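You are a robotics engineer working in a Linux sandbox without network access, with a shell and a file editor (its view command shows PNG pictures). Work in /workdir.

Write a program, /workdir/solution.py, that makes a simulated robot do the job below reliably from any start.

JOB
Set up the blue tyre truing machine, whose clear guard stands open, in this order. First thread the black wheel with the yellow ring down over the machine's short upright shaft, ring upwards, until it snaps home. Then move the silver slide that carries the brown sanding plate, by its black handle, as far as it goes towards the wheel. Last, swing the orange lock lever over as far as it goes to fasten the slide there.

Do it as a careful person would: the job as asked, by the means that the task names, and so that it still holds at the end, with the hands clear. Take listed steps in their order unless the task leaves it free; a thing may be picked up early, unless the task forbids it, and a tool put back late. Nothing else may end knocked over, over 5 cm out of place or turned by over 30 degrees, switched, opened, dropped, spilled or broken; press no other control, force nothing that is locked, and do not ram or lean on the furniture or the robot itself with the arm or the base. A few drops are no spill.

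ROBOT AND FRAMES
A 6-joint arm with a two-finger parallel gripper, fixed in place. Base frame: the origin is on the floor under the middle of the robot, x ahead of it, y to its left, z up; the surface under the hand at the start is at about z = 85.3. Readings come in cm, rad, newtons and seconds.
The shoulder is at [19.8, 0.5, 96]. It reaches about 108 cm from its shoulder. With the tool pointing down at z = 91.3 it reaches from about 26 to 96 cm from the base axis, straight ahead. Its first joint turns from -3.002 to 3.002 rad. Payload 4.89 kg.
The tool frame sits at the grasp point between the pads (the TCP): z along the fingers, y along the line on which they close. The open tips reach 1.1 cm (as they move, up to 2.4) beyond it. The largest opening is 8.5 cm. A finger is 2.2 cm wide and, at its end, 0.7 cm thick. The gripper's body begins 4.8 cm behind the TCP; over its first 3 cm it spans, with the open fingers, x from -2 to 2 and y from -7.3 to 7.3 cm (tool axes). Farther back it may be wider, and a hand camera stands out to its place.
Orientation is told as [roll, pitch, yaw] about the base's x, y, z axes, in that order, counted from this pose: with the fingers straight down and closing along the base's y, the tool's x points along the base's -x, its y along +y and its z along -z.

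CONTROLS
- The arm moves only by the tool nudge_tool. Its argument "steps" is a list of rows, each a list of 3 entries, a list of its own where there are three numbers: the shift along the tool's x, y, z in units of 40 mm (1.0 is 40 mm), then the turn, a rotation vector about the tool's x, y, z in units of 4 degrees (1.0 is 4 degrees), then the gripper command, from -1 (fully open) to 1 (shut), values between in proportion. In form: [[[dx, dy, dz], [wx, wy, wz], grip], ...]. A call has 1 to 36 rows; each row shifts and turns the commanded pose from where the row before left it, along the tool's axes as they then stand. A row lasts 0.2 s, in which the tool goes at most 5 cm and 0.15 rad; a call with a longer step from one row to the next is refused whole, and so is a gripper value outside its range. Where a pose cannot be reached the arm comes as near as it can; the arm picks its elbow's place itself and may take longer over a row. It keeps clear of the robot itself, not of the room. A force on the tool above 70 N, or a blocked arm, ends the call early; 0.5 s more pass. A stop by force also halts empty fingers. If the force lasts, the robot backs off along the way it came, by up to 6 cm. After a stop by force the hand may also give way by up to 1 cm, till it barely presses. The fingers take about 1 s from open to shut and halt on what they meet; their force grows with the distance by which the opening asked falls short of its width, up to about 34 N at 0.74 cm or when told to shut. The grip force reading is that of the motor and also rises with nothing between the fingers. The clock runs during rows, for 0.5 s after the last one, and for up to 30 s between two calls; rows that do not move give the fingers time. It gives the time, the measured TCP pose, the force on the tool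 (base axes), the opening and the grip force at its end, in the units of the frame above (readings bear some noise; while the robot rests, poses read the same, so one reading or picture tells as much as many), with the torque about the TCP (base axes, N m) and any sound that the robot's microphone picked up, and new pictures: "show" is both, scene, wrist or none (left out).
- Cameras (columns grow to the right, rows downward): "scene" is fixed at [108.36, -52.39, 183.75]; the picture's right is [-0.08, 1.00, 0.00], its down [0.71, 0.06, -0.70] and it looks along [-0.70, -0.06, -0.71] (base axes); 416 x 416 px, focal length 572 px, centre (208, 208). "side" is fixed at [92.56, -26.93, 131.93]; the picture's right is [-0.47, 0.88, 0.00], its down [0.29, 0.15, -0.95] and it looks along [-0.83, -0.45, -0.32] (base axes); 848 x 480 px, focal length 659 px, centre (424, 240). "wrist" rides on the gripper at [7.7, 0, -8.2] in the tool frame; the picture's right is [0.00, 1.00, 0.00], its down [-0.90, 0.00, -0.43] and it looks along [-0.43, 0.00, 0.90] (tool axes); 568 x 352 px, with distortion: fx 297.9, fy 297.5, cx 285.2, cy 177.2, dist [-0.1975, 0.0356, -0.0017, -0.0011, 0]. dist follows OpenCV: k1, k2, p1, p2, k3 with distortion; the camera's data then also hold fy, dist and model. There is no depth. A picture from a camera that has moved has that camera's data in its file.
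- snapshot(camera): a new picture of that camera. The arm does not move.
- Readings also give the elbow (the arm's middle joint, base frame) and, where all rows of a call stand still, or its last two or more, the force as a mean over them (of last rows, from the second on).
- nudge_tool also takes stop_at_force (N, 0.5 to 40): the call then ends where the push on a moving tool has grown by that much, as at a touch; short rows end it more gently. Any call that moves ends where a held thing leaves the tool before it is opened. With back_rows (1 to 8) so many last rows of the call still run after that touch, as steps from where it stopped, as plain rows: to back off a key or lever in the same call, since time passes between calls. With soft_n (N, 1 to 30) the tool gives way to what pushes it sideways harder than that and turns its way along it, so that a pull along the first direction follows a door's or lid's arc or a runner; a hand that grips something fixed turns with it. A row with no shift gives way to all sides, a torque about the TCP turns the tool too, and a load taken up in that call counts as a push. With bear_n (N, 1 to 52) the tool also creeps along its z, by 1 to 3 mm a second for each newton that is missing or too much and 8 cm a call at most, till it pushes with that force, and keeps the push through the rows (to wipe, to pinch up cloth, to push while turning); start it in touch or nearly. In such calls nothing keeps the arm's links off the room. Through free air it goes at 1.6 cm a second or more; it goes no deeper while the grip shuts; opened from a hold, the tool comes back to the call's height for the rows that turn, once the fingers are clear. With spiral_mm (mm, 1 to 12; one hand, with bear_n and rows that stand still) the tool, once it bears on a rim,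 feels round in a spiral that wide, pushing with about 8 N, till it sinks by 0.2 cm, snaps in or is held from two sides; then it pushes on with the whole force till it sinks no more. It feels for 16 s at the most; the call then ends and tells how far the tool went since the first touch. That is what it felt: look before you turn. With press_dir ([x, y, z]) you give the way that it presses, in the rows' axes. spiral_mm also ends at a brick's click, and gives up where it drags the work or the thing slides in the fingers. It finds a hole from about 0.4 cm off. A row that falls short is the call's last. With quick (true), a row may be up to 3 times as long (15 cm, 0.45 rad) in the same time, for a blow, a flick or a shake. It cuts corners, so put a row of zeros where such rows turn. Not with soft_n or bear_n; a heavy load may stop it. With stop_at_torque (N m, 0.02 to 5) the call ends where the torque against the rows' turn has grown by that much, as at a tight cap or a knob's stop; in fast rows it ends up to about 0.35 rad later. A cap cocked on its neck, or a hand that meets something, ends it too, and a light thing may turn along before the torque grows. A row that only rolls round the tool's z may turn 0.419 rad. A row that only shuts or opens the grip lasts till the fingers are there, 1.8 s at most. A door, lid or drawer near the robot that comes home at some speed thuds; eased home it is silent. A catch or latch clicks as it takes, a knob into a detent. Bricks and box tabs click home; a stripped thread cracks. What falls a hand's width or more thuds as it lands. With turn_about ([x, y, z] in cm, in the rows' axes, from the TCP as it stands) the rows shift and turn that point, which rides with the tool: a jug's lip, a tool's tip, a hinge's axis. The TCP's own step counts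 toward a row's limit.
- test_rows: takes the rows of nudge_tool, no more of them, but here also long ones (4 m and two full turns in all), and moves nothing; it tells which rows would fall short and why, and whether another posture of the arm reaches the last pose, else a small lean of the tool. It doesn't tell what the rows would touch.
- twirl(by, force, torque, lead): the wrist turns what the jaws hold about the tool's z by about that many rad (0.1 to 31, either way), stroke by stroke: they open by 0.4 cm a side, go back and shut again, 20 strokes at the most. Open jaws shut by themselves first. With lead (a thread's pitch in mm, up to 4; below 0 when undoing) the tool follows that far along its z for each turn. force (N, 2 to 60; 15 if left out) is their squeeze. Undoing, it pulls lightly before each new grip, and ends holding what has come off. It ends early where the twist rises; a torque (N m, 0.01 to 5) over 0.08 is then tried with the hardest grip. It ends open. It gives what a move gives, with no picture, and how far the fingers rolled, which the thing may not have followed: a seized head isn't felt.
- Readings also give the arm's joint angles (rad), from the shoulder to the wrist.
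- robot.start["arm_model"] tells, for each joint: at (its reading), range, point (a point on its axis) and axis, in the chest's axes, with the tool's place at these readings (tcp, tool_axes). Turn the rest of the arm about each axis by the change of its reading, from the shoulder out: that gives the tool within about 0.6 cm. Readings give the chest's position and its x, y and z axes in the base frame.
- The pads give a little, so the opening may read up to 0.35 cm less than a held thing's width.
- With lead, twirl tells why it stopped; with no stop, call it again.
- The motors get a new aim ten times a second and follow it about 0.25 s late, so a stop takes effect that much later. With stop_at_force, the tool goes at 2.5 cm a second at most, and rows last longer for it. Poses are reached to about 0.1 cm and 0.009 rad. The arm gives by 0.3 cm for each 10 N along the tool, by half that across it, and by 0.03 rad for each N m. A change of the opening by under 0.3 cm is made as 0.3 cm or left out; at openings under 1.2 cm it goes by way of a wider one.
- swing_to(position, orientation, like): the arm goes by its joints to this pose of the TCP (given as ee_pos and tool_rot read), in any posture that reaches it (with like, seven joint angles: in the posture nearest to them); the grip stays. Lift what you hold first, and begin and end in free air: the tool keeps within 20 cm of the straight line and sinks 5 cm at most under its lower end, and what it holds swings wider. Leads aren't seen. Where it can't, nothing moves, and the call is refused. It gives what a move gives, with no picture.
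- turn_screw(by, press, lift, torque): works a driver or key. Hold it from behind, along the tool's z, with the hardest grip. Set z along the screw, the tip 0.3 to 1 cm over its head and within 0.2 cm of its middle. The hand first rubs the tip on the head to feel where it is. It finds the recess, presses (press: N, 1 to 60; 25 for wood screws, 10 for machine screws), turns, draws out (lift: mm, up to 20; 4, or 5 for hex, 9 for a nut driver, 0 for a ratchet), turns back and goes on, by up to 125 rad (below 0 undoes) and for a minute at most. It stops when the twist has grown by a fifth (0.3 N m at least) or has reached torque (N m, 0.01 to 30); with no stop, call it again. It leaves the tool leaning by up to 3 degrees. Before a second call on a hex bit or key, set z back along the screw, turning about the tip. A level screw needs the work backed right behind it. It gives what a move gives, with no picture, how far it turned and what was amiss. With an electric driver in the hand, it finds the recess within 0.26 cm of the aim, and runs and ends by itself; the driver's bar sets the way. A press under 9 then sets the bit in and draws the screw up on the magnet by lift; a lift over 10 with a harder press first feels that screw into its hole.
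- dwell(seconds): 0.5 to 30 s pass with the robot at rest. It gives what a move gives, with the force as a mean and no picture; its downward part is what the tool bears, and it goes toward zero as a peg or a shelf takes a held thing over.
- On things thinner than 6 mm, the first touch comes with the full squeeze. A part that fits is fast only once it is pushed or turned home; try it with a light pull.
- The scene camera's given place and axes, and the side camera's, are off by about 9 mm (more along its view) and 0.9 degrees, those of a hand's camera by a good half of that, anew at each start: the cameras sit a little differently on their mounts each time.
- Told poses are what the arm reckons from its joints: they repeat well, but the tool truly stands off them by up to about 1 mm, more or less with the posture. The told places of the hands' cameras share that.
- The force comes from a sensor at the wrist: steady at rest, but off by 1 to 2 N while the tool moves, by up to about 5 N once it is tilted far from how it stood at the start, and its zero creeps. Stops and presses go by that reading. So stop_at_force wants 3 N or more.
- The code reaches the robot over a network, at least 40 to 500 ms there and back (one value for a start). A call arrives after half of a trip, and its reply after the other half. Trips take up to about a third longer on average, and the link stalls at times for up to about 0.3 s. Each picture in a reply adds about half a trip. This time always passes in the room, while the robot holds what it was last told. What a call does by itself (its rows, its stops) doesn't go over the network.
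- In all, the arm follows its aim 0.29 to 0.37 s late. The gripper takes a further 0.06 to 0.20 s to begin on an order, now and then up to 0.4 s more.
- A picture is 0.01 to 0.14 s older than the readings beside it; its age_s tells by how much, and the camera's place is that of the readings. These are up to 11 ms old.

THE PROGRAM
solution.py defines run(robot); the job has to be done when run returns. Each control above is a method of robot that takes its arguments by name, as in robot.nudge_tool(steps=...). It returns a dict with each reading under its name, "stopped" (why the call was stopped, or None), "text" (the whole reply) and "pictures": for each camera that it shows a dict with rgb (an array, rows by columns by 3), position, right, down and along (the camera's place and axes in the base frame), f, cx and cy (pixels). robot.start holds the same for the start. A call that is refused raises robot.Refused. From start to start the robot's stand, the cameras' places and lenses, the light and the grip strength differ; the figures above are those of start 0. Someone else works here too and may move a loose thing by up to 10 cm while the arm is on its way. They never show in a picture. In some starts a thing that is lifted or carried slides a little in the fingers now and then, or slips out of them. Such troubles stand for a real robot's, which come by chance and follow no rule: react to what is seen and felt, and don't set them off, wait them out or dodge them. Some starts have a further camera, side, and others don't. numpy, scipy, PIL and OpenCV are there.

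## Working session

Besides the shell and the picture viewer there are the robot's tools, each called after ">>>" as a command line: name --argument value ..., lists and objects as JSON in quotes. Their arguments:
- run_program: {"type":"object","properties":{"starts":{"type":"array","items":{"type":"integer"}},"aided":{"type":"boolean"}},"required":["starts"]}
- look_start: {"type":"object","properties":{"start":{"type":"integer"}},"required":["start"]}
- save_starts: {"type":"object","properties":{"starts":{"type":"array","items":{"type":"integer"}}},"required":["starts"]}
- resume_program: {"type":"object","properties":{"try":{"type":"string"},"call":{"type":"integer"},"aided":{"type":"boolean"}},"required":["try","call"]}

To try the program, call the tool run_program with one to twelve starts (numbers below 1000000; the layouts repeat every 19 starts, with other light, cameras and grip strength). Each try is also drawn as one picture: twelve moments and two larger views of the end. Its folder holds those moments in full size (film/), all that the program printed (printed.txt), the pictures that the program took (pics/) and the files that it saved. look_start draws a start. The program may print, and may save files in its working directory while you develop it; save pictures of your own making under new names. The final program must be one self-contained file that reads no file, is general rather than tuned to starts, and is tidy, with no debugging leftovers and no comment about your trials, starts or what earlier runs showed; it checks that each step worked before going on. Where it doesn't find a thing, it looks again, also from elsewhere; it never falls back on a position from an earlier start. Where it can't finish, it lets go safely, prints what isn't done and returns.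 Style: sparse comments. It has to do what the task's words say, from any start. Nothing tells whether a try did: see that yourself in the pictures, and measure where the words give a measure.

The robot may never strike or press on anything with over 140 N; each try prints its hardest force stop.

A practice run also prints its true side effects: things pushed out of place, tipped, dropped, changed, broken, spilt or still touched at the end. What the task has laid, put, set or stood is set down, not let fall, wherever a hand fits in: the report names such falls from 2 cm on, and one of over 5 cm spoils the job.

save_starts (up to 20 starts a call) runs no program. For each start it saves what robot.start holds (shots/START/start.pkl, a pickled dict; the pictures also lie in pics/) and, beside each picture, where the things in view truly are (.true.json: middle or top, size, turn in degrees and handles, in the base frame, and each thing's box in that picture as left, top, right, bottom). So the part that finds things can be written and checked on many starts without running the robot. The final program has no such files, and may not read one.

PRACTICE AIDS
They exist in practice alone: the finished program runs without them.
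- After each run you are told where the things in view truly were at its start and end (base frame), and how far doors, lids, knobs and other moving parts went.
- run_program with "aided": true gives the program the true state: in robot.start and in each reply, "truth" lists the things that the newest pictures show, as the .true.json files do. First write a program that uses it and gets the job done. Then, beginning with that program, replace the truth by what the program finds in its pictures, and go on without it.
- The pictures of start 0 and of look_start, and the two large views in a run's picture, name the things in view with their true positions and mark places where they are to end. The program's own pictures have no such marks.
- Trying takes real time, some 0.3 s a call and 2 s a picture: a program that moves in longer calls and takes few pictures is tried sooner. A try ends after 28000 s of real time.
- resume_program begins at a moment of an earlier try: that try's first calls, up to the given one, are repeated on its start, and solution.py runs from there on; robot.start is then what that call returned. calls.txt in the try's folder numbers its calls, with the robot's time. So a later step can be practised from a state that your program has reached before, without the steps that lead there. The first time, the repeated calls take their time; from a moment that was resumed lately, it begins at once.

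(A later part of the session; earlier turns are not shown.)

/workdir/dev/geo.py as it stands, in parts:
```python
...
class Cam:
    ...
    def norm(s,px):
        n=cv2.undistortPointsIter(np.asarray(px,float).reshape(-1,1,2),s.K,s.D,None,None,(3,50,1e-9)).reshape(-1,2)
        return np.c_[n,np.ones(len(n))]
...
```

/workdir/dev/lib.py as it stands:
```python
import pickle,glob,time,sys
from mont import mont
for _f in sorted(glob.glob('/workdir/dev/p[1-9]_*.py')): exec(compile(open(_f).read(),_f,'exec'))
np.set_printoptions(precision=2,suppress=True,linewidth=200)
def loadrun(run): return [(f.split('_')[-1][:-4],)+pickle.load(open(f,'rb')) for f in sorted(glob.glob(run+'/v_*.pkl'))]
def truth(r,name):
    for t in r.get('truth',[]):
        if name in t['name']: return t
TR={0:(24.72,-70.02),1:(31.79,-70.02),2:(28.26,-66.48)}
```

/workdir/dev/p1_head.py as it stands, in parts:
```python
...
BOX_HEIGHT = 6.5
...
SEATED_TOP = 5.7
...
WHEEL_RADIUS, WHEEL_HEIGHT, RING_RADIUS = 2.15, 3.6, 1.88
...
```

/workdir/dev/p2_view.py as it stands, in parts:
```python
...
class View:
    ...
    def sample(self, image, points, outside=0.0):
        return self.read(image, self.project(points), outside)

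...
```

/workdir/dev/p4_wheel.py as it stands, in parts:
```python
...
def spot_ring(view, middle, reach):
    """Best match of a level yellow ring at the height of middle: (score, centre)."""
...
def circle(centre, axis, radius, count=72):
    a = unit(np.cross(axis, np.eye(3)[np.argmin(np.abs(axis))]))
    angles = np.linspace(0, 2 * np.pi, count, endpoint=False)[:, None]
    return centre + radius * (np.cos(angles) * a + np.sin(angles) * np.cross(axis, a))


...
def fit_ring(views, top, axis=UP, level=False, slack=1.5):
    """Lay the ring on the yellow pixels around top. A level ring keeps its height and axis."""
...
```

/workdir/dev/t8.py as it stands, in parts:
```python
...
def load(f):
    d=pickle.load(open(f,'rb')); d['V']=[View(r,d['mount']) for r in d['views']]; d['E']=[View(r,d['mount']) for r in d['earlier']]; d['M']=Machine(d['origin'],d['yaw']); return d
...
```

```bash
cd /workdir/dev; cat p6_job.py
```

```text
# ---------------------------------------------------------------- the job

class Job:
    def __init__(self, robot):
        self.robot, self.arm = robot, Arm(robot)
        self.mount = np.zeros(6)
        self.machine = None
        self.empty_display = None
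        self.earlier = []       # views from before the wheel was first taken
        self.home = None        # where it stood then
        self.last_place = None
        self.taken_at = None
        self.held = None        # the wheel in the tool's frame

    # -- looking

    def look(self):
        return View(self.robot.snapshot(camera="wrist")["pictures"]["wrist"], self.mount)

    def fixed_views(self):
        return [View(self.robot.snapshot(camera=name)["pictures"][name])
                for name in self.robot.start["pictures"] if name != "wrist"]

    def over_machine(self, local, side=0.0, lean=0.0):
        machine = self.machine
        return self.arm.travel(machine.world(local), tool_down(machine.front + side, lean),
                               machine.origin[2] + min(local[2], CROSSING))

    def machine_guesses(self):
        """Likely places of the machine: in the fixed cameras, then from all over the bench."""
        arm, base = self.arm, self.arm.kinematics.base
        level = np.r_[base[:2], BENCH_GUESS + BOX_HEIGHT]
        first = np.sign(bearing(arm.p - base) or 1)
        for angle in [None, *(first * np.radians([90, 55, 20, -15, -50, -90]))]:
            views = []
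            if angle is not None:
                arm.travel(level + 42 * heading(angle) + 32 * UP, tool_down(angle + np.pi), level[2] + 32)
                views.append(self.look())
            spotted = [spot_machine(view, level, 110) for view in views + self.fixed_views()]
            yield from (guess for score, guess in sorted(spotted, key=lambda s: -s[0]) if score > 0.8)

    def find_machine(self):
        self.arm.unfold()
        for guess in self.machine_guesses():
            if self.sight_machine(guess) and self.calibrate():
                return
        raise GiveUp("the machine was not found")

    def sight_machine(self, guess):
        self.machine = guess
        self.over_machine([0, 4, 24])
        view = self.look()
        score, spotted = spot_machine(view, guess.origin, 25)
        if score > 1.0:
            self.machine = fit_machine([view], spotted)[0]
            self.earlier = self.earlier or [view]
        return score > 1.0

    def calibrate(self):
        """Fit the machine and the hand camera's mount to views from several sides."""
        views, self.earlier = self.earlier, []
        for local, side, lean in (([-4, 2, 16], 70, 20), ([0, 4, 15], 0, 22),
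                                  ([3, 3, 16], -75, 0), ([1, 1, 15], 0, 0)):
            self.over_machine(local, np.radians(side), np.radians(lean))
            views.append(self.look())
        machine, mount, agree = fit_machine(views, self.machine, self.mount, (18, 10, 5, 3))
        if np.median(agree) < 0.5:
            return False
        self.machine, self.mount, self.earlier = machine, mount, views
        self.empty_display = display_text(views[-1], machine)
        return True

    def refit(self, view):
        machine, _, agree = fit_machine([view], self.machine)
        if agree[0] > 0.45:
            self.machine = machine
        return agree[0] > 0.45

    def inspect(self):
        """A view from over the slide, with the machine's place brought up to date."""
        for shift in ([0, 0, 0], [0, 1, 1], [1, 2, 3]):
            self.over_machine(HANDLE + [1.3, 0, 11] + shift)
            view = self.look()
            if self.refit(view):
                return view
            self.sight_machine(self.machine)
        raise GiveUp("the machine was lost from sight")

    def gauge(self, reader):
        value = reader(self.inspect(), self.machine)
        for shift in ([2.5, 2, 12], [0, 3, 13]):
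            if value is None:
                self.over_machine(HANDLE + shift)
                value = reader(self.look(), self.machine)
        if value is None:
            raise GiveUp("a part of the machine cannot be made out")
        return value

    def survey(self, place):
        """Three views of a place from all round, as far as the arm reaches, clear of the guard."""
        arm, machine, views = self.arm, self.machine, []
        place = machine.world(np.maximum(machine.local(place), [-99, -4, -99]))
        inward, height = bearing(arm.kinematics.base - place), machine.origin[2] + CROSSING
        sides = inward + np.radians([-120, 0, 120])
        for side in sides if arm.joints[6] > 0 else sides[::-1]:
            for pull in np.arange(0, 1.2, 0.1):
                back = unit(UP + 0.25 * heading(side) + pull * heading(inward))
                rot = turn(unit(np.cross(UP, back)) * np.arccos(back[2])) @ tool_down(side)
                p = place + back * max(19, (height - place[2]) / back[2])
                if arm.reaches(p, rot):
                    break
            arm.travel(p, rot, height)
            views.append(self.look())
        return views

    # -- the wheel

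    def wheel_guesses(self):
        machine = self.machine
        level = np.r_[machine.origin[:2], machine.bench + WHEEL_HEIGHT]
        if self.last_place is not None:
            yield np.r_[self.last_place[:2], level[2]]
        for sweep in (((20, 14), (18, -2), (0, 2), (2, 18)), ((20, 32), (36, 14), (-18, 8))):
            spotted = [spot_ring(view, level, 60) for view in self.fixed_views()]
            yield from (top for score, top in sorted(spotted, key=lambda s: -s[0]) if score > 0.4)
            yield from (level + machine.axes @ [x, y, 0] for x, y in sweep)

    def wheel_in(self, views, place):
        """The wheel near that place: by its ring, else as a black thing that is new there."""
        machine = self.machine
        tops = machine.origin[2] + np.array([WHEEL_HEIGHT - BOX_HEIGHT, WHEEL_HEIGHT, SEATED_TOP])
        rings = [spot_ring(view, np.r_[place[:2], top], 25) for view in views for top in tops]
        for score, top in sorted(rings, key=lambda s: -s[0])[:3]:
            wheel = fit_ring(views, top) if score > 0.4 else None
            if wheel and wheel.seen > 0.6:
                return wheel
        if self.home is None:
            return None
        score, top = spot_body(views, self.earlier, machine, place, self.home)
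        return fit_body(views, machine, top) if score > 0.62 else None

    def find_wheel(self):
        for place in self.wheel_guesses():
            for _ in range(3):
                views = self.survey(place)
                wheel = self.wheel_in(views, place)
                if self.home is None:
                    self.earlier += views
                if wheel is None:
                    break
                if np.linalg.norm((wheel.middle - place)[:2]) < 6:
                    self.last_place = wheel.middle
                    sightings = [(views, wheel.middle)]
                    if self.home is not None:
                        sightings.append((self.earlier, self.home))
                    return wheel, Clutter(self.machine, sightings)
                place = wheel.middle
        raise GiveUp("the wheel was not found")

    def grasps(self, clutter, point, depth, sides, leans):
        """Reachable poses with point that far beyond the TCP, as (cost, p, rot)."""
        found = []
        for side in sides:
            for lean in np.radians(leans):
                rot = tool_down(side, lean)
                p = point - depth * rot[:, 2]
                if self.arm.reaches(p - 5 * rot[:, 2], rot) and self.arm.reaches(p, rot):
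                    found.append((clutter.cost(p, rot) + 0.02 * abs(lean), p, rot))
        return found

    def hover(self, p, rot):
        arm, height = self.arm, self.machine.origin[2] + CROSSING
        above = p - rot[:, 2] * max(5, (height - p[2]) / -rot[2, 2])
        if not arm.reaches(above, rot):
            above = p - 5 * rot[:, 2]
        return (arm.travel(above, rot, height)
                and arm.move(p - 5 * rot[:, 2], rot, step=0.5, rest=2, stop_at_force=8))

    def close_on(self, p):
        arm = self.arm
        along = arm.aim_rot[:, 2]
        arm.settle(p - 3.4 * along)
        if not arm.move(arm.aim + 3.4 * along, step=0.4, stop_at_force=6):
            return False
        arm.open_to(0)
        self.taken_at = arm.p, arm.rot
        return WHEEL_HEIGHT - 0.4 < arm.width < 2 * WHEEL_RADIUS + 0.5

    def release(self, width=WHEEL_OPENING):
        arm = self.arm
        arm.open_to(width)
        arm.forget_aim()
        arm.move(arm.aim - 6 * arm.rot[:, 2], step=1.5)
        self.taken_at = None

    def set_down(self, p, rot):
        arm = self.arm
        arm.move(arm.aim + 2 * UP)
        if self.hover(p + 2 * UP, rot) and arm.move(p + 2 * UP, step=0.5, stop_at_force=6):
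            arm.move(p - 2 * UP, step=0.2, stop_at_force=4)
        self.last_place = arm.p

    def let_go(self):
        """Put back what the hand still holds, open it and draw it away."""
        if self.taken_at is not None and self.arm.width > 3.0:
            self.set_down(*self.taken_at)
        self.release()

    def pick(self, wheel, clutter):
        arm, front = self.arm, self.machine.front
        choices = self.grasps(clutter, wheel.top - 0.5 * wheel.axis, 0,
                              front + np.radians(np.arange(0, 360, 15)), [0, 10, 20, 30])
        if not choices:
            raise GiveUp("the wheel is out of reach")
        _, p, rot = min(choices, key=lambda c: c[0] + 0.004 * abs(wrap(bearing(c[2][:, 0]) - front)))
        arm.open_to(WHEEL_OPENING)
        if not self.hover(p, rot):
            return False
        now = fit_ring([self.look()], wheel.top, wheel.axis, level=True)
        if now.seen < 0.5 or np.linalg.norm(now.top - wheel.top) > 1.5:
            return False
        self.home = now.middle if self.home is None else self.home
        if not self.close_on(p + now.top - wheel.top):
            return False
        self.held = Wheel((now.top - arm.p) @ arm.rot, now.axis @ arm.rot)
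        return self.see_held(self.look())

    def turn_over(self, wheel, clutter):
        """Take a fallen wheel and set it down nearer to ring up, or at least better placed for that."""
        arm, around, leans = self.arm, np.radians(np.arange(0, 360, 30)), range(-50, 51, 10)
        sides = bearing(wheel.axis) + np.radians([0, 90, 180, 270]) if wheel.tilt < 2.4 else around
        takes = self.grasps(clutter, wheel.middle, 1.1, sides, leans)
        places = [self.home] + ([] if self.machine.under(wheel.middle) else [wheel.middle])
        leaves = [grasp for place in places for grasp in self.grasps(clutter, place, 1.1, around, leans)]
        inward = heading(bearing(arm.kinematics.base - self.home))

        def cost(plan):
            take, leave = plan
            axis = leave[2] @ take[2].T @ wheel.axis
            tilt = np.arccos(np.clip(axis[2], -1, 1))
            quarters = round(tilt / (np.pi / 2))
            askew = abs(tilt - quarters * np.pi / 2)
            if askew > (0.5 if quarters else 0.72):
                return np.inf
            left = 0.15 * quarters - 0.05 * (axis @ inward if quarters else 0)
            return take[0] + leave[0] + left + 0.08 * askew

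        plan = min(product(takes, leaves), key=cost, default=None)
        if plan is None or cost(plan) > 0.7:
            raise GiveUp("the fallen wheel cannot be taken")
        take, leave = plan[0][1:], plan[1][1:]
        arm.open_to(WHEEL_OPENING + 0.4)
        if self.hover(*take) and self.close_on(take[0]):
            self.set_down(*leave)
            self.taken_at = None
        self.let_go()

    def see_held(self, view):
        """Measure how the wheel sits in the fingers; False where it is gone or badly askew."""
        arm = self.arm
        wheel = fit_ring([view], arm.p + arm.rot @ self.held.top, arm.rot @ self.held.axis)
        if arm.width < 3.0 or wheel.seen < 0.5:
            return False
        self.held = Wheel((wheel.top - arm.p) @ arm.rot, wheel.axis @ arm.rot)
        return abs(self.held.middle[0]) < 1.8 and -0.7 < np.arctan2(self.held.axis[0], -self.held.axis[2]) < 0.4

    def over_shaft(self, height):
        """The pose that stands the held wheel upright, its foot that high on the shaft's line."""
        lean = -np.arctan2(self.held.axis[0], -self.held.axis[2])
        rot = tool_down(self.machine.front, lean if abs(lean) > 0.035 else 0)
        return self.machine.world(SHAFT + height * UP) - rot @ self.held.foot, rot

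    def align(self):
        arm = self.arm
        for _ in range(6):
            view = self.look()
            if not self.see_held(view):
                return False
            if not self.refit(view):
                self.sight_machine(self.machine)
                p, rot = self.over_shaft(7.0)
                arm.travel(p, rot, p[2])
                continue
            p, rot = self.over_shaft(SHAFT_TOP + 0.5)
            if (np.linalg.norm((p - arm.p)[:2]) < 0.1 and abs(p[2] - arm.p[2]) < 0.3
                    and np.linalg.norm(rotvec(arm.rot.T @ rot)) < 0.05):
                break
            arm.settle(p, rot)
        return self.foot_height() < SHAFT_TOP + 1

    def foot_height(self):
        return self.machine.local(self.arm.p + self.arm.rot @ self.held.foot)[2]

    def entered(self):
        return self.arm.snapped or self.foot_height() < SHAFT_TOP - 0.45

    def bear_down(self, force, rows, **options):
        self.arm.follow([], rest=rows, bear_n=force, press_dir=(-UP @ self.arm.rot).tolist(), **options)

    def thread(self):
        """Carry the held wheel onto the shaft and press it down there."""
        arm = self.arm
        p, rot = self.over_shaft(7.0)
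        carried = arm.move(arm.aim - 4 * arm.rot[:, 2], step=1.5, rest=0) and arm.travel(p, rot, p[2])
        self.last_place = arm.p
        for _ in range(3):
            if not (carried and self.align()):
                break
            arm.move(arm.aim - 2.2 * UP, step=0.15, stop_at_force=5)
            if not self.entered():
                self.bear_down(12, 4, spiral_mm=4)
            if self.entered():
                self.bear_down(25, 10)
                self.release(5.5)
                return True
            arm.move(arm.p + 1.5 * UP, step=0.5)
        return False

    def press_rim(self):
        arm = self.arm
        arm.open_to(3.0)
        self.over_machine(SHAFT + (SEATED_TOP + 4.5) * UP)
        arm.move(arm.aim - 3.5 * UP, step=0.2, stop_at_force=5)
        self.bear_down(32, 10)
        self.release(3.0)

    def wheel_state(self):
        """"home", "loose" where it sits on the shaft without having snapped, or "off"."""
        view, machine = self.inspect(), self.machine
        seat = machine.world(SHAFT + SEATED_TOP * UP)
        wheel = fit_ring([view], seat, level=True)
        if wheel.seen < 0.6 or np.linalg.norm(wheel.top - seat) > 0.6:
            return "off"
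        noticed = display_text(view, machine) @ self.empty_display < 0.6
        return "home" if noticed or self.arm.snapped else "loose"

    def fit_wheel(self):
        for _ in range(10):
            wheel, clutter = self.find_wheel()
            if wheel.tilt > 0.7:
                self.turn_over(wheel, clutter)
                continue
            on_shaft = np.linalg.norm(self.machine.local(wheel.foot) - SHAFT - 2.1 * UP) < 0.5
            if not on_shaft and not (self.pick(wheel, clutter) and self.thread()):
                self.let_go()
                continue
            for _ in range(3):
                state = self.wheel_state()
                if state == "home":
                    return
                if state == "off":
                    break
                self.press_rim()
        raise GiveUp("the wheel did not snap home")

    # -- slide and lever

    def creep_to_stop(self, poses, force):
        """Go through (p, rot, direction) one by one; True once the way is barred by that force."""
        for p, rot, direction in poses:
            self.arm.move(p, rot, rest=2)
            if -self.arm.force @ direction > force:
                return True
        return False

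    def push_handle(self, offset):
        arm, machine = self.arm, self.machine
        forward, felt = machine.axes[:, 0], False
        arm.open_to(3.0)
        arm.settle(machine.world(HANDLE + [offset + 0.1, 0, 8.5]), tool_down(machine.front))
        if arm.move(arm.aim - 2.9 * UP, step=0.4, stop_at_force=6):
            arm.open_to(0)
            arm.move(arm.aim + max(SLIDE_TRAVEL - offset - 0.5, 0) * forward, step=0.3, stop_at_force=12)
            felt = self.creep_to_stop([(arm.aim + s * forward, None, forward)
                                       for s in np.arange(0.08, 1.5, 0.08)], 9)
        self.release(2.8)
        return felt

    def move_slide(self):
        offset = self.gauge(slide_offset)
        for _ in range(3):
            felt = self.push_handle(offset)
            offset = self.gauge(slide_offset)
            if felt and offset > SLIDE_TRAVEL - 0.15:
                return
        raise GiveUp("the slide did not reach its stop")

    def push_lever(self, angle, goal):
        """Fork the lever between the fingers and swing it to the stop at goal."""
        arm, machine, way = self.arm, self.machine, np.sign(goal - (LEVER_FREE + LEVER_LOCKED) / 2)

        def fork(at, height=4.2):
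            return machine.world(PIVOT + 3.0 * heading(at) + height * UP), tool_down(machine.yaw + at)

        felt = False
        arm.move(*fork(angle, 11))
        arm.open_to(2.2)
        arm.settle(*fork(angle, 8))
        if arm.move(arm.aim - 3.8 * UP, step=0.4, stop_at_force=6):
            arm.open_to(1.3)
            if arm.follow([fork(at) for at in np.linspace(angle, goal, 15)], stop_at_force=12):
                felt = self.creep_to_stop([(*fork(at), heading(machine.yaw + at + way * np.pi / 2))
                                           for at in goal + way * np.radians(np.arange(2, 24, 2))], 7)
        self.release(2.6)
        return felt

    def swing_lever(self, goal):
        angle = self.gauge(lever_angle)
        for _ in range(3):
            felt = self.push_lever(angle, goal)
            angle = self.gauge(lever_angle)
            if felt and abs(angle - goal) < np.radians(5):
                return
        raise GiveUp("the lever did not reach its stop")

    def lock_slide(self):
        for _ in range(2):
            self.swing_lever(LEVER_LOCKED)
            if self.gauge(slide_offset) > SLIDE_TRAVEL - 0.15:
                return
            self.swing_lever(LEVER_FREE)
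            self.move_slide()
        raise GiveUp("the slide does not stay at its stop")

    def withdraw(self):
        if self.taken_at is not None or self.arm.grip > 0.9:
            self.let_go()
        self.arm.move(self.arm.within_reach(self.arm.p + 8 * UP, self.arm.rot))


def run(robot):
    job = Job(robot)
    steps = [("thread the wheel onto the shaft", job.fit_wheel),
             ("move the slide up to the wheel", job.move_slide),
             ("swing the lock lever over", job.lock_slide)]
    try:
        job.find_machine()
        while steps:
            steps[0][1]()
            steps.pop(0)
        print("Done: the wheel is home, the slide is at its stop and the lever is locked.")
    except (GiveUp, robot.Refused) as reason:
        print(f"Not done: {'; '.join(name for name, _ in steps)} ({reason}).")
    try:
        job.withdraw()
    except (GiveUp, robot.Refused) as reason:
        print(f"The hand could not be drawn back ({reason}).")
```

```bash
cd /workdir/dev; cat dbg.py stage.py stg.py cut.py t8.py; ls ../runs
```

```text
import functools as _ft
np.set_printoptions(precision=2, suppress=True, linewidth=200)
_LOG = open("log.txt", "w")
def _log(*a):
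    print(*a, file=_LOG, flush=True)
def _fmt(x):
    if isinstance(x, Wheel): return f"W(top {x.top} ax {x.axis} seen {x.seen:.2f})"
    if isinstance(x, Machine): return f"M({x.origin} {np.degrees(wrap(x.yaw)):.1f})"
    if isinstance(x, (View, Job, Arm, Clutter)): return ""
    if isinstance(x, np.ndarray) and x.ndim == 2 and x.shape == (3, 3): return f"R(side {np.degrees(bearing(x[:,0])):.0f} lean {np.degrees(np.arcsin(np.clip(-x[2,0],-1,1))):.0f})"
    if isinstance(x, np.ndarray) and x.size > 30: return "arr"
    if isinstance(x, (tuple, list)): return "(" + " ".join(_fmt(y) for y in x[:8]) + ")"
    if isinstance(x, float): return f"{x:.2f}"
    return str(x)[:100]
_depth = [0]
def _wrap(f, name):
    @_ft.wraps(f)
    def g(*a, **k):
        _log("  " * _depth[0] + ">", name, _fmt(a)); _depth[0] += 1
        try: r = f(*a, **k)
        finally: _depth[0] -= 1
        if r is not None: _log("  " * _depth[0] + "<", name, _fmt(r))
        return r
    return g
for _n, _f in list(vars(Job).items()):
    if callable(_f) and not _n.startswith("_") and _n not in ("look", "over_machine", "grasps", "refit", "entered", "foot_height", "wheel_guesses", "over_shaft") and not isinstance(_f, staticmethod): setattr(Job, _n, _wrap(_f, _n))
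for _n in ("fit_machine", "spot_machine", "spot_ring", "fit_ring", "spot_body", "fit_body"):
    def _mk(f, n):
        def g(*a, **k):
            r = f(*a, **k); _log("  " * _depth[0] + "=", n, _fmt(r)); return r
        return g
    globals()[_n] = _mk(globals()[_n], _n)
class _Robot:
    def __init__(s, r): s.r, s.start, s.Refused, s.n = r, r.start, r.Refused, 0
    def __getattr__(s, name):
        def call(**k):
            r = getattr(s.r, name)(**k); s.n += 1
            t = [(x["centre"], x.get("tilt")) for x in r.get("truth", []) if "yellow" in x["name"]]
            opts = {a: b for a, b in k.items() if a not in ("steps", "show", "press_dir")}
            extra = [l for l in r["text"].splitlines() if l.startswith("heard") or "spiral" in l or "short" in l]
            if "ee_pos" in r:
                _log("  " * _depth[0] + f"#{s.n} {r['time_s']}", len(k.get("steps", [])), opts or "", r["ee_pos"], "F", r.get("mean force", r["contact_force"]), "w", r["gripper_width"], r["stopped"] or "", extra or "", t or "")
                if r["stopped"] and "force" not in r["stopped"] or (extra and "snap" not in extra[0]): print(f"#{s.n}", r["stopped"], extra)
            else: _log("  " * _depth[0] + f"#{s.n}", name, opts, t or "")
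            return r
        return call
_run = run
def run(robot):
    _run(_Robot(robot))


import os, pickle, json
_SCEN = json.loads('''@@''')
def _which(robot):
    key = [round(float(x), 1) for x in robot.start["pictures"]["scene"]["position"]]
    return min(_SCEN, key=lambda s: np.abs(np.array(s["key"]) - key).sum() + abs(s["mean"] - robot.start["pictures"]["scene"]["rgb"].mean()))
_look = Job.look
def _keep(self):
    r = self.robot.snapshot(camera="wrist"); v = View(r["pictures"]["wrist"], self.mount); v.raw = r["pictures"]["wrist"]
    v.truth = [t for t in r.get("truth", []) if "yellow" in t["name"]]
    return v
Job.look = _keep
_wi = Job.wheel_in
_n = [0]
def _wheel_in(self, views, place):
    w = _wi(self, views, place)
    pickle.dump(dict(views=[v.raw for v in views], earlier=[v.raw for v in self.earlier], mount=self.mount, origin=self.machine.origin, yaw=self.machine.yaw,
                     place=place, home=self.home, truth=[t for v in views for t in v.truth][-1:]), open(f"w_{_n[0]:02d}.pkl", "wb")); _n[0] += 1
    t = [(t["centre"], t.get("tilt")) for v in views for t in v.truth][-1:]
    print("saw", None if w is None else (self.machine.local(w.middle).round(1).tolist(), round(np.degrees(w.tilt)), round(np.degrees(bearing(w.axis)))), "true", [(self.machine.local(np.array(c)).round(1).tolist(), a) for c, a in t])
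    return w
Job.wheel_in = _wheel_in
_run2 = run
def run(robot):
    sc = _which(robot); print({k: v for k, v in sc.items() if k not in ("key", "mean")})
    if sc.get("noside"): robot.start["pictures"].pop("side", None)
    if sc.get("nofixed"): Job.fixed_views = lambda self: []
    drops = list(sc.get("drops", [])); moves = list(sc.get("moves", []))
    thread, hover, bear = Job.thread, Job.hover, Job.bear_down
    def thread2(self):
        if not drops: return thread(self)
        f = drops.pop(0); arm = self.arm
        p, rot = self.over_shaft(7.0)
        if isinstance(f, list):
            r = tool_down(self.machine.front + np.radians(f[3]), np.radians(f[4])); q = self.machine.world(f[:3]) - r @ self.held.foot
            arm.move(arm.aim - 4 * arm.rot[:, 2]); arm.travel(q, r, self.machine.origin[2] + 12)
        elif f < 0: arm.move(arm.aim - f * UP)
        else:
            arm.move(arm.aim - 4 * arm.rot[:, 2], step=1.5, rest=0); arm.move(arm.within_reach(np.r_[arm.aim[:2], p[2]], arm.rot), rest=0)
            path = arm.line(p, rot, 3.0); k = max(1, int(min(f, 1) * len(path)))
            arm.follow(path[:k], rest=0)
            if f > 1: self.align(); arm.move(arm.aim + (f - 2) * self.machine.axes[:, 0])
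        g = arm.grip; arm.open_to(5.0); arm.open_to(0)
        self.last_place = arm.p
        return False
    Job.thread = thread2
    pick = Job.pick
    def pick2(self, wheel, views):
        if moves:
            d = moves.pop(0); arm = self.arm; home, last = self.home, self.last_place
            pick(self, wheel, views); p, rot = self.taken_at
            mid = p + rot @ self.held.middle + self.machine.axes @ [d[0], d[1], 0]
            lean = np.degrees(np.arcsin(-rot[2, 0]))
            ch = self.grasps(views, mid + 1.3 * UP, 0, np.radians(np.arange(0, 360, 15)), [lean] if not d[2:] else [lean + d[2]])
            _, p2, r2 = min(ch, key=lambda c: c[0]); print("staged cost", round(_, 3))
            self.set_down(p2, r2); self.release(); self.home, self.last_place = home, last
        return pick(self, wheel, views)
    Job.pick = pick2
    if "weak" in sc:
        def bear2(self, force, rows, **o): bear(self, min(force, sc["weak"]) if force == 25 else force, rows, **o)
        Job.bear_down = bear2
    _run2(robot)
import sys,json,pickle,subprocess
S=eval(sys.argv[1]); out=[]
for k,v in S.items():
    st=pickle.load(open(f'/workdir/shots/{k}/start.pkl','rb')); p=st['pictures']['scene']
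    out.append(dict(v,start=k,key=[round(float(x),1) for x in p['position']],mean=float(p['rgb'].mean())))
subprocess.run('/workdir/dev/mk.sh')
open('/workdir/solution.py','a').write(open('/workdir/dev/stage.py').read().replace('@@',json.dumps(out)))
import sys,re
L=open(f'/workdir/runs/{sys.argv[1]}/log.txt').read().splitlines(); lo,hi=int(sys.argv[2]),int(sys.argv[3]); n=0; skip=None
for l in L:
    m=re.search(r'#(\d+) ',l)
    if m: n=int(m.group(1))
    ind=len(l)-len(l.lstrip())
    if skip is not None:
        if ind>skip: continue
        skip=None
    if '> find_wheel' in l or '> inspect' in l: skip=ind; continue
    if lo<=n<=hi and not re.search('snapshot|fit_machine|< find_wheel|> release|> let_go',l):
        l=re.sub(r'stopped in row (\d+): the force.*','STOP\\1',l.strip()); l=re.sub(r"\{'stop_at_force': (\d+)\}",'s\\1',l); l=re.sub(r'stopped in row (\d+): the held.*','LEFT\\1',l)
        print(re.sub(' +',' ',l).replace(',','')[:135])
from lib import *
def load(f):
    d=pickle.load(open(f,'rb')); d['V']=[View(r,d['mount']) for r in d['views']]; d['E']=[View(r,d['mount']) for r in d['earlier']]; d['M']=Machine(d['origin'],d['yaw']); return d
if __name__=='__main__':
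    d=load('/workdir/runs/020_start5/w_01.pkl')
    ims=[v.rgb[...,::-1].clip(0,255).astype(np.uint8) for v in d['V']]+[(np.dstack([v.solid,v.black,np.maximum(v.yellow,v.black)])*255).astype(np.uint8) for v in d['V']]
    mont(ims,3,'/workdir/pics/z.png',0.9)
002_start17
003_start0
004_start0
005_start0
007_start1
007_start11
007_start13
007_start15
007_start17
007_start2
007_start3
007_start4
007_start8
007_start9
008_start17
009_start17
010_start17
011_start17
012_start17
013_start17
014_start17
015_start0
015_start1
015_start17
016_start10
016_start11
016_start12
016_start13
016_start2
016_start3
016_start4
016_start5
016_start6
016_start7
016_start8
016_start9
017_start104729
017_start2024
017_start333333
017_start557
017_start654321
017_start71
017_start8128
017_start90210
018_start0
019_start0
019_start1
019_start22
020_start2
020_start3
020_start4
020_start5
020_start6
020_start7
021_start10
021_start5
021_start8
021_start9
022_start10
022_start8
022_start9
```

```bash
cd /workdir; for s in 8 9 10; do echo "== $s"; cat runs/022_start$s/printed.txt | cut -c1-200; done; cat dev/t13.py; cat dev/lib.py; cat dev/mont.py
```

```text
== 8
{'drops': [[5.7, -1.5, 3.6, 0, 0]], 'start': 8}
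saw ([20.0, 17.0, -4.6], 1, 163) true [([19.9, 16.9, -4.6], 0)]
saw ([8.4, 2.8, 0.7], 37, -178) true [([6.4, 1.0, 2.2], 90)]
saw ([8.0, 2.2, 0.4], 15, 174) true [([6.4, 1.0, 2.2], 90)]
saw ([8.1, 2.3, 0.4], 18, 176) true [([6.4, 1.0, 2.2], 90)]
saw ([8.1, 2.3, 0.4], 17, 172) true [([6.4, 1.0, 2.2], 90)]
saw ([8.0, 2.3, 0.3], 17, 176) true [([6.4, 1.0, 2.2], 90)]
saw ([8.1, 2.3, 0.4], 18, 174) true [([6.4, 1.0, 2.2], 90)]
saw ([8.0, 2.3, 0.3], 17, 176) true [([6.4, 1.0, 2.2], 90)]
saw ([8.1, 2.4, 0.5], 18, 176) true [([6.4, 1.0, 2.2], 90)]
saw ([8.0, 2.2, 0.3], 17, 174) true [([6.4, 1.0, 2.2], 90)]
Not done: thread the wheel onto the shaft; move the slide up to the wheel; swing the lock lever over (the wheel did not snap home).
== 9
{'drops': [[17, 12, 0, 0, -50]], 'start': 9}
saw ([20.1, 17.0, -4.7], 2, 128) true [([19.8, 17.1, -4.6], 0)]
#38 None ['out of reach, approached as far as the arm can: row 2 (row 2: joint 3 at its end (1 is at the shoulder); short by 1.6 cm and 0.0 rad)']
saw ([13.5, 11.8, -3.7], 55, -132) true [([13.4, 11.8, -3.7], 54)]
#55 stopped in row 5: the held thing left the tool; the commanded pose is now the measured one []
saw ([16.6, 9.1, -4.3], 90, 98) true [([16.6, 9.1, -4.2], 90)]
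saw ([16.7, 9.1, -4.3], 90, 121) true [([16.7, 9.1, -4.3], 90)]
saw ([16.6, 9.1, -4.3], 90, 121) true [([16.6, 9.1, -4.3], 90)]
saw ([16.6, 9.0, -4.3], 90, 120) true [([16.7, 9.1, -4.3], 90)]
#141 stopped in row 9: the held thing left the tool; the commanded pose is now the measured one []
saw ([12.7, 11.2, -4.7], 180, -180) true [([12.7, 11.3, -4.6], 180)]
saw ([13.3, 15.9, -4.7], 180, -180) true [([13.0, 12.3, -4.2], 90)]
saw ([13.1, 12.5, -4.3], 90, -149) true [([13.0, 12.3, -4.2], 90)]
saw ([18.3, 16.4, -4.7], 1, 142) true [([18.1, 16.5, -4.6], 0)]
Done: the wheel is home, the slide is at its stop and the lever is locked.
== 10
{'drops': [[3, 8.6, 6, 0, 0]], 'start': 10}
saw ([20.1, 17.0, -4.7], 4, 139) true [([20.0, 17.0, -4.6], 0)]
saw ([2.5, 13.9, -4.7], 180, -180) true [([2.8, 14.1, -4.6], 180)]
saw ([2.3, 13.8, -4.7], 180, -180) true [([2.5, 14.0, -4.6], 180)]
saw ([1.9, 13.7, -4.7], 180, -180) true [([2.1, 13.9, -4.6], 180)]
#100 stopped in row 6: the held thing left the tool; the commanded pose is now the measured one ['heard: thud']
saw ([1.3, 10.2, -4.7], 2, 79) true [([1.2, 10.3, -4.6], 0)]
saw ([1.4, 10.2, -4.6], 2, 91) true [([1.4, 10.2, -4.6], 0)]
saw ([1.3, 10.1, -4.7], 2, 84) true [([1.3, 10.2, -4.6], 0)]
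saw ([1.4, 10.1, -4.7], 3, 90) true [([1.4, 10.2, -4.6], 0)]
saw ([1.3, 10.2, -4.7], 3, 82) true [([1.3, 10.2, -4.6], 0)]
saw ([1.4, 10.1, -4.7], 2, 90) true [([1.4, 10.2, -4.6], 0)]
#238 stopped in row 4: the held thing left the tool; the commanded pose is now the measured one []
Not done: thread the wheel onto the shaft; move the slide up to the wheel; swing the lock lever over (the wheel did not snap home).
from t8 import *
class R: pass
ims=[]
class Stop(Exception): pass
for run,k,st in (('021_start10',1,10),('021_start10',2,10),('021_start9',1,9),('021_start9',3,9),('021_start8',1,8),('021_start8',3,8),('021_start5',1,5)):
    d=load(f'/workdir/runs/{run}/w_{k:02d}.pkl'); M=d['M']
    r=R(); r.start=pickle.load(open(f'/workdir/shots/{st}/start.pkl','rb'))
    J=Job(r); J.machine,J.home,J.earlier=M,d['home'],d['E']; t=time.time()
    w=J.wheel_in(d['V'],d['place']); C=Clutter(M,[(d['V'],w.middle),(d['E'],d['home'])])
    def desc(p,rot): return f"{M.local(p).round(1)} side {np.degrees(wrap(bearing(rot[:,0])-M.yaw)):.0f} lean {np.degrees(np.arcsin(-rot[2,0])):.0f} c {C.cost(p,rot):.3f} {parts(p,rot)}"
    def parts(p,rot):
        local=M.local(p+HAND@rot.T); cells,h=(local[:,:2]+50)/.5,local[:,2]+6.5
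        return ((local[:, None] > OBSTACLES[:, 0]) & (local[:, None] < OBSTACLES[:, 1])).all(2).sum(0).nonzero()[0],round((View.read(C.low,cells)*(h<4.5)).sum(),1),round((View.read(C.tall,cells)*(h<18)).sum(),1)
    T=[]; ims.append((np.dstack([C.low,C.low,np.maximum(C.low*0,C.tall)*1.5+0.2*M.under(M.world(plane_grid(np.zeros(3),50,.5)))]).clip(0,1)*255).astype(np.uint8)[70:180,60:180][::-1])
    J.arm.open_to=lambda w:None; J.hover=lambda *a:T.append(a) or True; J.close_on=lambda p:True; J.set_down=lambda *a:T.append(a); J.let_go=lambda:None
    try: J.turn_over(w,C); print(run,k,(w.axis@M.axes).round(1),'|',desc(*T[0]),'->',desc(*T[1]),(T[1][1]@T[0][1].T@w.axis@M.axes).round(2),round(time.time()-t,1))
    except ZeroDivisionError: pass
    except GiveUp as e: print(run,k,e)
mont(ims,4,'/workdir/pics/z.png',2.6)
import pickle,glob,time,sys
from mont import mont
for _f in sorted(glob.glob('/workdir/dev/p[1-9]_*.py')): exec(compile(open(_f).read(),_f,'exec'))
np.set_printoptions(precision=2,suppress=True,linewidth=200)
def loadrun(run): return [(f.split('_')[-1][:-4],)+pickle.load(open(f,'rb')) for f in sorted(glob.glob(run+'/v_*.pkl'))]
def truth(r,name):
    for t in r.get('truth',[]):
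        if name in t['name']: return t
TR={0:(24.72,-70.02),1:(31.79,-70.02),2:(28.26,-66.48)}
import sys,cv2,numpy as np
def mont(ims,n,out,s=1):
    ims=[cv2.imread(i) if isinstance(i,str) else i for i in ims]
    if s!=1: ims=[cv2.resize(i,None,fx=s,fy=s,interpolation=cv2.INTER_CUBIC if s>1 else cv2.INTER_AREA) for i in ims]
    H=max(i.shape[0] for i in ims);W=max(i.shape[1] for i in ims)
    r=(len(ims)+n-1)//n
    M=np.zeros((H*r,W*n,3),np.uint8)
    for i,im in enumerate(ims): M[i//n*H:i//n*H+im.shape[0],i%n*W:i%n*W+im.shape[1]]=im
    cv2.imwrite(out,M)
if __name__=='__main__': mont(sys.argv[3:],int(sys.argv[1]),'/workdir/pics/z.png',float(sys.argv[2]))
```

```bash
cd /workdir/dev; cat > t14.py <<'E'
from t8 import *
import glob
for f in sorted(glob.glob('/workdir/runs/02[0-9]_start*/w_*.pkl')):
    d=load(f); M=d['M']; V=d['V']; place=d['place']
    if not d['truth']: continue
    t=d['truth'][0]
    tops = M.origin[2] + np.array([WHEEL_HEIGHT - BOX_HEIGHT, WHEEL_HEIGHT, SEATED_TOP])
    rings = [spot_ring(view, np.r_[place[:2], top], 25) for view in V for top in tops]
    out=[]
    for score, top in sorted(rings, key=lambda s: -s[0])[:3]:
        if score>0.4:
            w=fit_ring(V,top); ring=circle(w.top,w.axis,RING_RADIUS)
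            out.append(f"{score:.2f} seen {w.seen:.2f} {[round(float(np.mean(v.sample(v.yellow,ring)>0.3)),2) for v in V]} tilt {np.degrees(w.tilt):.0f} err {np.linalg.norm(w.middle-t['centre']):.1f}")
    print(f[14:],t.get('tilt'),out[:2])
E
python3 t14.py
```

```text
020_start2/w_00.pkl 0 ['1.00 seen 0.98 [1.0, 1.0, 1.0] tilt 1 err 0.1', '0.99 seen 0.98 [1.0, 1.0, 1.0] tilt 1 err 0.1']
020_start2/w_01.pkl 0 ['0.99 seen 0.99 [1.0, 1.0, 1.0] tilt 2 err 0.1', '0.99 seen 0.99 [1.0, 1.0, 1.0] tilt 2 err 0.1']
020_start3/w_00.pkl 0 ['1.00 seen 0.96 [1.0, 1.0, 1.0] tilt 0 err 0.1', '1.00 seen 0.96 [1.0, 1.0, 1.0] tilt 0 err 0.1']
020_start3/w_01.pkl 0 ['1.00 seen 0.97 [1.0, 1.0, 1.0] tilt 2 err 0.1', '1.00 seen 0.97 [1.0, 1.0, 1.0] tilt 2 err 0.1']
020_start4/w_00.pkl 0 ['1.00 seen 0.96 [1.0, 1.0, 1.0] tilt 3 err 0.2', '0.98 seen 0.96 [1.0, 1.0, 1.0] tilt 3 err 0.2']
020_start4/w_01.pkl 0 ['1.00 seen 0.97 [1.0, 1.0, 1.0] tilt 1 err 0.1', '1.00 seen 0.97 [1.0, 1.0, 1.0] tilt 1 err 0.1']
020_start5/w_00.pkl 0 ['1.00 seen 0.99 [1.0, 1.0, 1.0] tilt 2 err 0.2', '0.99 seen 0.99 [1.0, 1.0, 1.0] tilt 2 err 0.2']
020_start5/w_01.pkl 90 []
020_start5/w_03.pkl 90 []
020_start5/w_04.pkl 90 []
020_start5/w_05.pkl 90 []
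020_start5/w_06.pkl 90 []
020_start5/w_07.pkl 90 []
020_start5/w_08.pkl 90 []
020_start5/w_09.pkl 90 []
020_start5/w_10.pkl 90 []
020_start5/w_11.pkl 90 []
020_start5/w_12.pkl 90 []
020_start5/w_16.pkl 90 []
020_start5/w_19.pkl 90 []
020_start5/w_20.pkl 90 []
020_start5/w_21.pkl 90 []
020_start5/w_24.pkl 90 []
020_start5/w_25.pkl 90 []
020_start5/w_26.pkl 90 []
020_start5/w_27.pkl 90 []
020_start5/w_28.pkl 90 []
020_start5/w_29.pkl 90 []
020_start5/w_30.pkl 90 []
020_start5/w_31.pkl 90 []
020_start5/w_32.pkl 90 []
020_start5/w_33.pkl 90 []
020_start5/w_34.pkl 90 []
020_start5/w_35.pkl 90 []
020_start5/w_37.pkl 90 []
020_start5/w_38.pkl 90 []
020_start5/w_40.pkl 90 []
020_start5/w_41.pkl 90 []
020_start5/w_42.pkl 90 []
020_start6/w_00.pkl 0 ['0.99 seen 0.99 [1.0, 1.0, 1.0] tilt 0 err 0.1', '0.99 seen 0.99 [1.0, 1.0, 1.0] tilt 0 err 0.1']
020_start6/w_01.pkl 0 ['0.99 seen 1.00 [1.0, 1.0, 1.0] tilt 1 err 0.1', '0.98 seen 1.00 [1.0, 1.0, 1.0] tilt 1 err 0.1']
020_start7/w_00.pkl 0 ['1.00 seen 0.99 [1.0, 1.0, 1.0] tilt 0 err 0.1', '0.99 seen 0.99 [1.0, 1.0, 1.0] tilt 0 err 0.1']
020_start7/w_01.pkl 0 ['1.00 seen 0.91 [1.0, 1.0, 1.0] tilt 1 err 0.1', '0.96 seen 0.89 [1.0, 1.0, 1.0] tilt 1 err 0.1']
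021_start10/w_00.pkl 0 ['1.00 seen 0.93 [1.0, 1.0, 1.0] tilt 4 err 0.2', '0.99 seen 0.93 [1.0, 1.0, 1.0] tilt 4 err 0.2']
021_start10/w_01.pkl 90 []
021_start10/w_02.pkl 90 []
021_start5/w_00.pkl 0 ['1.00 seen 0.98 [1.0, 1.0, 1.0] tilt 2 err 0.2', '1.00 seen 0.98 [1.0, 1.0, 1.0] tilt 2 err 0.2']
021_start5/w_01.pkl 90 []
021_start5/w_02.pkl 90 []
021_start5/w_03.pkl 90 []
021_start5/w_04.pkl 90 []
021_start5/w_05.pkl 0 ['1.00 seen 0.98 [1.0, 1.0, 1.0] tilt 2 err 0.2', '1.00 seen 0.98 [1.0, 1.0, 1.0] tilt 2 err 0.2']
021_start8/w_00.pkl 0 ['1.00 seen 0.95 [1.0, 1.0, 1.0] tilt 1 err 0.2', '0.99 seen 0.95 [1.0, 1.0, 1.0] tilt 1 err 0.2']
021_start8/w_01.pkl 180 []
021_start8/w_02.pkl 90 []
021_start8/w_03.pkl 90 []
021_start8/w_04.pkl 90 []
021_start8/w_05.pkl 90 []
021_start8/w_06.pkl 90 []
021_start8/w_07.pkl 90 []
021_start8/w_08.pkl 90 []
021_start8/w_09.pkl 90 []
021_start9/w_00.pkl 0 ['1.00 seen 0.99 [1.0, 1.0, 1.0] tilt 2 err 0.3', '1.00 seen 0.99 [1.0, 1.0, 1.0] tilt 2 err 0.3']
021_start9/w_01.pkl 90 []
021_start9/w_02.pkl 90 []
021_start9/w_03.pkl 90 []
021_start9/w_04.pkl 90 []
021_start9/w_05.pkl 90 []
021_start9/w_06.pkl 90 []
021_start9/w_07.pkl 90 []
021_start9/w_08.pkl 90 []
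021_start9/w_09.pkl 90 []
022_start10/w_00.pkl 0 ['1.00 seen 0.93 [1.0, 1.0, 1.0] tilt 4 err 0.2', '0.98 seen 0.93 [1.0, 1.0, 1.0] tilt 4 err 0.2']
022_start10/w_01.pkl 180 []
022_start10/w_02.pkl 180 []
022_start10/w_03.pkl 180 []
022_start10/w_04.pkl 0 ['1.00 seen 0.91 [0.74, 1.0, 1.0] tilt 2 err 0.2', '1.00 seen 0.91 [0.74, 1.0, 1.0] tilt 2 err 0.2']
022_start10/w_05.pkl 0 ['1.00 seen 0.94 [0.65, 1.0, 1.0] tilt 2 err 0.1', '1.00 seen 0.94 [0.65, 1.0, 1.0] tilt 2 err 0.1']
022_start10/w_06.pkl 0 ['1.00 seen 0.93 [0.62, 1.0, 1.0] tilt 2 err 0.2', '1.00 seen 0.93 [0.62, 1.0, 1.0] tilt 2 err 0.2']
022_start10/w_07.pkl 0 ['1.00 seen 0.94 [0.64, 1.0, 1.0] tilt 3 err 0.1', '1.00 seen 0.94 [0.64, 1.0, 1.0] tilt 3 err 0.1']
022_start10/w_08.pkl 0 ['1.00 seen 0.94 [0.65, 1.0, 1.0] tilt 3 err 0.1', '1.00 seen 0.94 [0.65, 1.0, 1.0] tilt 3 err 0.1']
022_start10/w_09.pkl 0 ['1.00 seen 0.94 [0.62, 1.0, 1.0] tilt 2 err 0.1', '1.00 seen 0.94 [0.62, 1.0, 1.0] tilt 2 err 0.1']
022_start8/w_00.pkl 0 ['1.00 seen 0.95 [1.0, 1.0, 1.0] tilt 1 err 0.2', '0.99 seen 0.95 [1.0, 1.0, 1.0] tilt 1 err 0.2']
022_start8/w_01.pkl 90 ['0.49 seen 0.91 [0.94, 0.0, 0.0] tilt 37 err 3.1']
022_start8/w_02.pkl 90 ['0.92 seen 0.90 [1.0, 0.0, 0.0] tilt 15 err 2.7', '0.48 seen 1.00 [1.0, 0.0, 0.0] tilt 15 err 2.7']
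022_start8/w_03.pkl 90 ['0.89 seen 0.91 [1.0, 0.0, 0.0] tilt 18 err 2.8']
022_start8/w_04.pkl 90 ['0.90 seen 0.91 [1.0, 0.0, 0.0] tilt 17 err 2.8']
022_start8/w_05.pkl 90 ['0.88 seen 0.87 [0.97, 0.0, 0.0] tilt 17 err 2.8']
022_start8/w_06.pkl 90 ['0.86 seen 0.89 [1.0, 0.0, 0.0] tilt 18 err 2.8']
022_start8/w_07.pkl 90 ['0.89 seen 0.90 [1.0, 0.0, 0.0] tilt 17 err 2.8']
022_start8/w_08.pkl 90 ['0.83 seen 0.91 [1.0, 0.0, 0.0] tilt 18 err 2.8']
022_start8/w_09.pkl 90 ['0.91 seen 0.90 [1.0, 0.0, 0.0] tilt 17 err 2.8']
022_start9/w_00.pkl 0 ['1.00 seen 0.99 [1.0, 1.0, 1.0] tilt 2 err 0.2', '0.99 seen 0.99 [1.0, 1.0, 1.0] tilt 2 err 0.2']
022_start9/w_01.pkl 54 ['1.00 seen 0.98 [0.88, 0.93, 1.0] tilt 55 err 0.1']
022_start9/w_02.pkl 90 []
022_start9/w_03.pkl 90 []
022_start9/w_04.pkl 90 []
022_start9/w_05.pkl 90 []
022_start9/w_06.pkl 180 []
022_start9/w_07.pkl 90 []
022_start9/w_08.pkl 90 []
022_start9/w_09.pkl 0 ['1.00 seen 0.98 [1.0, 1.0, 1.0] tilt 1 err 0.2', '0.99 seen 0.98 [1.0, 1.0, 1.0] tilt 1 err 0.2']
```

```bash
cd /workdir; python3 dev/cut.py 022_start9 50 60; echo; python3 dev/cut.py 022_start9 136 146; echo; python3 dev/cut.py 022_start10 110 135
```

```text
#50 118.0 2 [42.18 -71.95 92.25] F [-0.2 -0.2 -0.4] w 6.19 [([42.6 -71.3 88.0] 54)]
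#51 119.4 2 [42.17 -71.92 92.37] F [-0.1 -0.3 -0.5] w 6.19 [([42.6 -71.3 88.0] 54)]
#52 122.4 10 s6 [42.58 -71.45 89.01] F [0.0 -0.3 0.3] w 6.19 [([42.6 -71.3 88.0] 54)]
#53 124.6 3 [42.58 -71.45 89.02] F [-0.03 -0.21 0.2] w 4.32 [([42.6 -71.3 88.0] 54)]
< close_on True
> set_down ( [ 43.14 -71.09 88.89] R(side -150 lean -30))
#54 126.0 2 [42.6 -71.43 91.03] F [-0.5 -0.5 -0.4] w 4.32 [([42.6 -71.3 90.0] 54)]
> hover ( [ 43.14 -71.09 90.89] R(side -150 lean -30))
#55 127.8 5 [42.53 -71.55 103.09] F [0.0 -0.3 -0.3] w 0.0 LEFT5
< hover False
#56 130.2 3 [42.53 -71.55 103.09] F [0.14 -0.41 -0.47] w 5.76 [([43.0 -75.4 87.5] 90)]
#57 132.2 5 [41.82 -72.4 108.96] F [0.2 -0.1 -0.8] w 5.76 [([43.0 -75.4 87.5] 90)]

#136 371.2 3 [42.93 -75.52 88.43] F [0.08 0.21 0.28] w 4.25 [([42.9 -75.5 87.4] 90)]
< close_on True
> set_down ( [ 42.9 -75.5 88.44] R(side -60 lean -0))
#137 372.6 2 [42.92 -75.53 90.38] F [0.3 0.4 -0.5] w 4.25 [([42.9 -75.5 89.4] 90)]
> hover ( [ 42.9 -75.5 90.44] R(side -60 lean -0))
#138 374.8 6 [42.91 -75.49 105.61] F [0.0 0.7 -0.6] w 4.25 [([42.9 -75.5 104.6] 90)]
#139 376.4 3 [42.91 -75.49 105.62] F [-0.22 0.31 -0.66] w 4.25 [([42.9 -75.5 104.7] 90)]
#140 381.9 23 s8 [42.91 -75.53 95.4] F [-0.15 -0.29 -0.11] w 4.25 [([42.9 -75.5 94.4] 90)]
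< hover True
#141 384.4 12 s6 [42.88 -75.49 91.65] F [0.4 0.0 0.7] w 0.0 LEFT9
#142 386.8 3 [42.88 -75.5 91.65] F [0.33 -0.03 0.51] w 5.8 [([41.8 -71.1 87.1] 180)]
#143 388.9 6 [42.89 -75.5 97.65] F [0.5 0.2 0.2] w 5.8 [([41.8 -71.1 87.1] 180)]

#110 281.3 33 [40.08 -63.76 105.67] F [0.64 0.15 0.37] w 5.76 [([40.0 -63.6 87.1] 0)]
#111 287.6 27 s8 [40.08 -63.76 93.4] F [0.29 -0.2 0.67] w 5.76 [([40.0 -63.6 87.1] 0)]
< hover True
= fit_ring W(top [ 40.09 -63.6 88.81] ax [0.01 0.03 1. ] seen 0.68)
> close_on ( [ 40.09 -63.61 88.31])
#113 289.6 2 [40.1 -63.69 91.85] F [0.4 0.2 0.7] w 5.76 [([40.0 -63.6 87.1] 0)]
#114 290.9 2 [40.1 -63.67 91.74] F [0.7 -0.1 0.9] w 5.76 [([40.0 -63.6 87.1] 0)]
#115 293.8 10 s6 [40.1 -63.69 88.3] F [0.2 0.0 0.7] w 5.76 [([40.0 -63.6 87.1] 0)]
#116 295.9 3 [40.09 -63.69 88.33] F [0.25 0.11 0.6] w 4.32 [([40.0 -63.6 87.1] 0)]
< close_on True
> see_held ( )
= fit_ring W(top [ 35.52 -68.76 94.8 ] ax [ 0.6 -0.17 0.78] seen 0.15)
< see_held False
< pick False
> set_down ( [ 40.09 -63.69 88.33] R(side -135 lean -0))
#118 298.5 2 [40.11 -63.69 90.31] F [0.2 0.0 -0.2] w 4.32 [([40.0 -63.7 89.1] 0)]
> hover ( [ 40.09 -63.69 90.33] R(side -135 lean -0))
#119 300.6 6 [40.09 -63.58 105.78] F [0.6 0.4 -0.1] w 4.32 [([40.0 -63.6 104.5] 0)]
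#120 302.1 3 [40.17 -63.68 105.77] F [0.27 0.04 0.34] w 4.32 [([40.1 -63.7 104.5] 0)]
#121 307.6 23 s8 [40.11 -63.77 95.5] F [0.3 0.06 0.23] w 4.32 [([40.1 -63.7 94.2] 0)]
< hover True
#122 310.7 11 s6 [40.13 -63.76 90.55] F [0.2 -0.4 0.1] w 4.32 [([40.1 -63.7 89.3] 0)]
#123 314.3 22 s4 [40.13 -63.77 88.37] F [0.5 -0.6 0.8] w 4.32 STOP14
#124 316.2 3 [40.13 -63.77 88.37] F [0.37 -0.48 0.79] w 5.76 [([40.1 -63.8 87.1] 0)]
#125 318.1 5 [40.11 -63.78 94.35] F [0.3 0.0 -0.2] w 5.76 [([40.1 -63.8 87.1] 0)]
> pick ( W(top [ 40.1 -63.78 88.83] ax [-0. 0.03 1. ] seen 0.94) )
#133 336.6 3 [44.72 -63.83 107.16] F [-0.64 -0.75 0.65] w 5.76 [([40.1 -63.8 87.1] 0)]
> hover ( [ 40.1 -63.79 88.33] R(side -135 lean -0))
#134 344.1 33 [40.05 -63.76 105.63] F [0.01 -0.07 0.36] w 5.76 [([40.1 -63.8 87.1] 0)]
#135 350.4 27 s8 [40.01 -63.8 93.4] F [-0.16 0.07 0.62] w 5.76 [([40.1 -63.8 87.1] 0)]
< hover True
```

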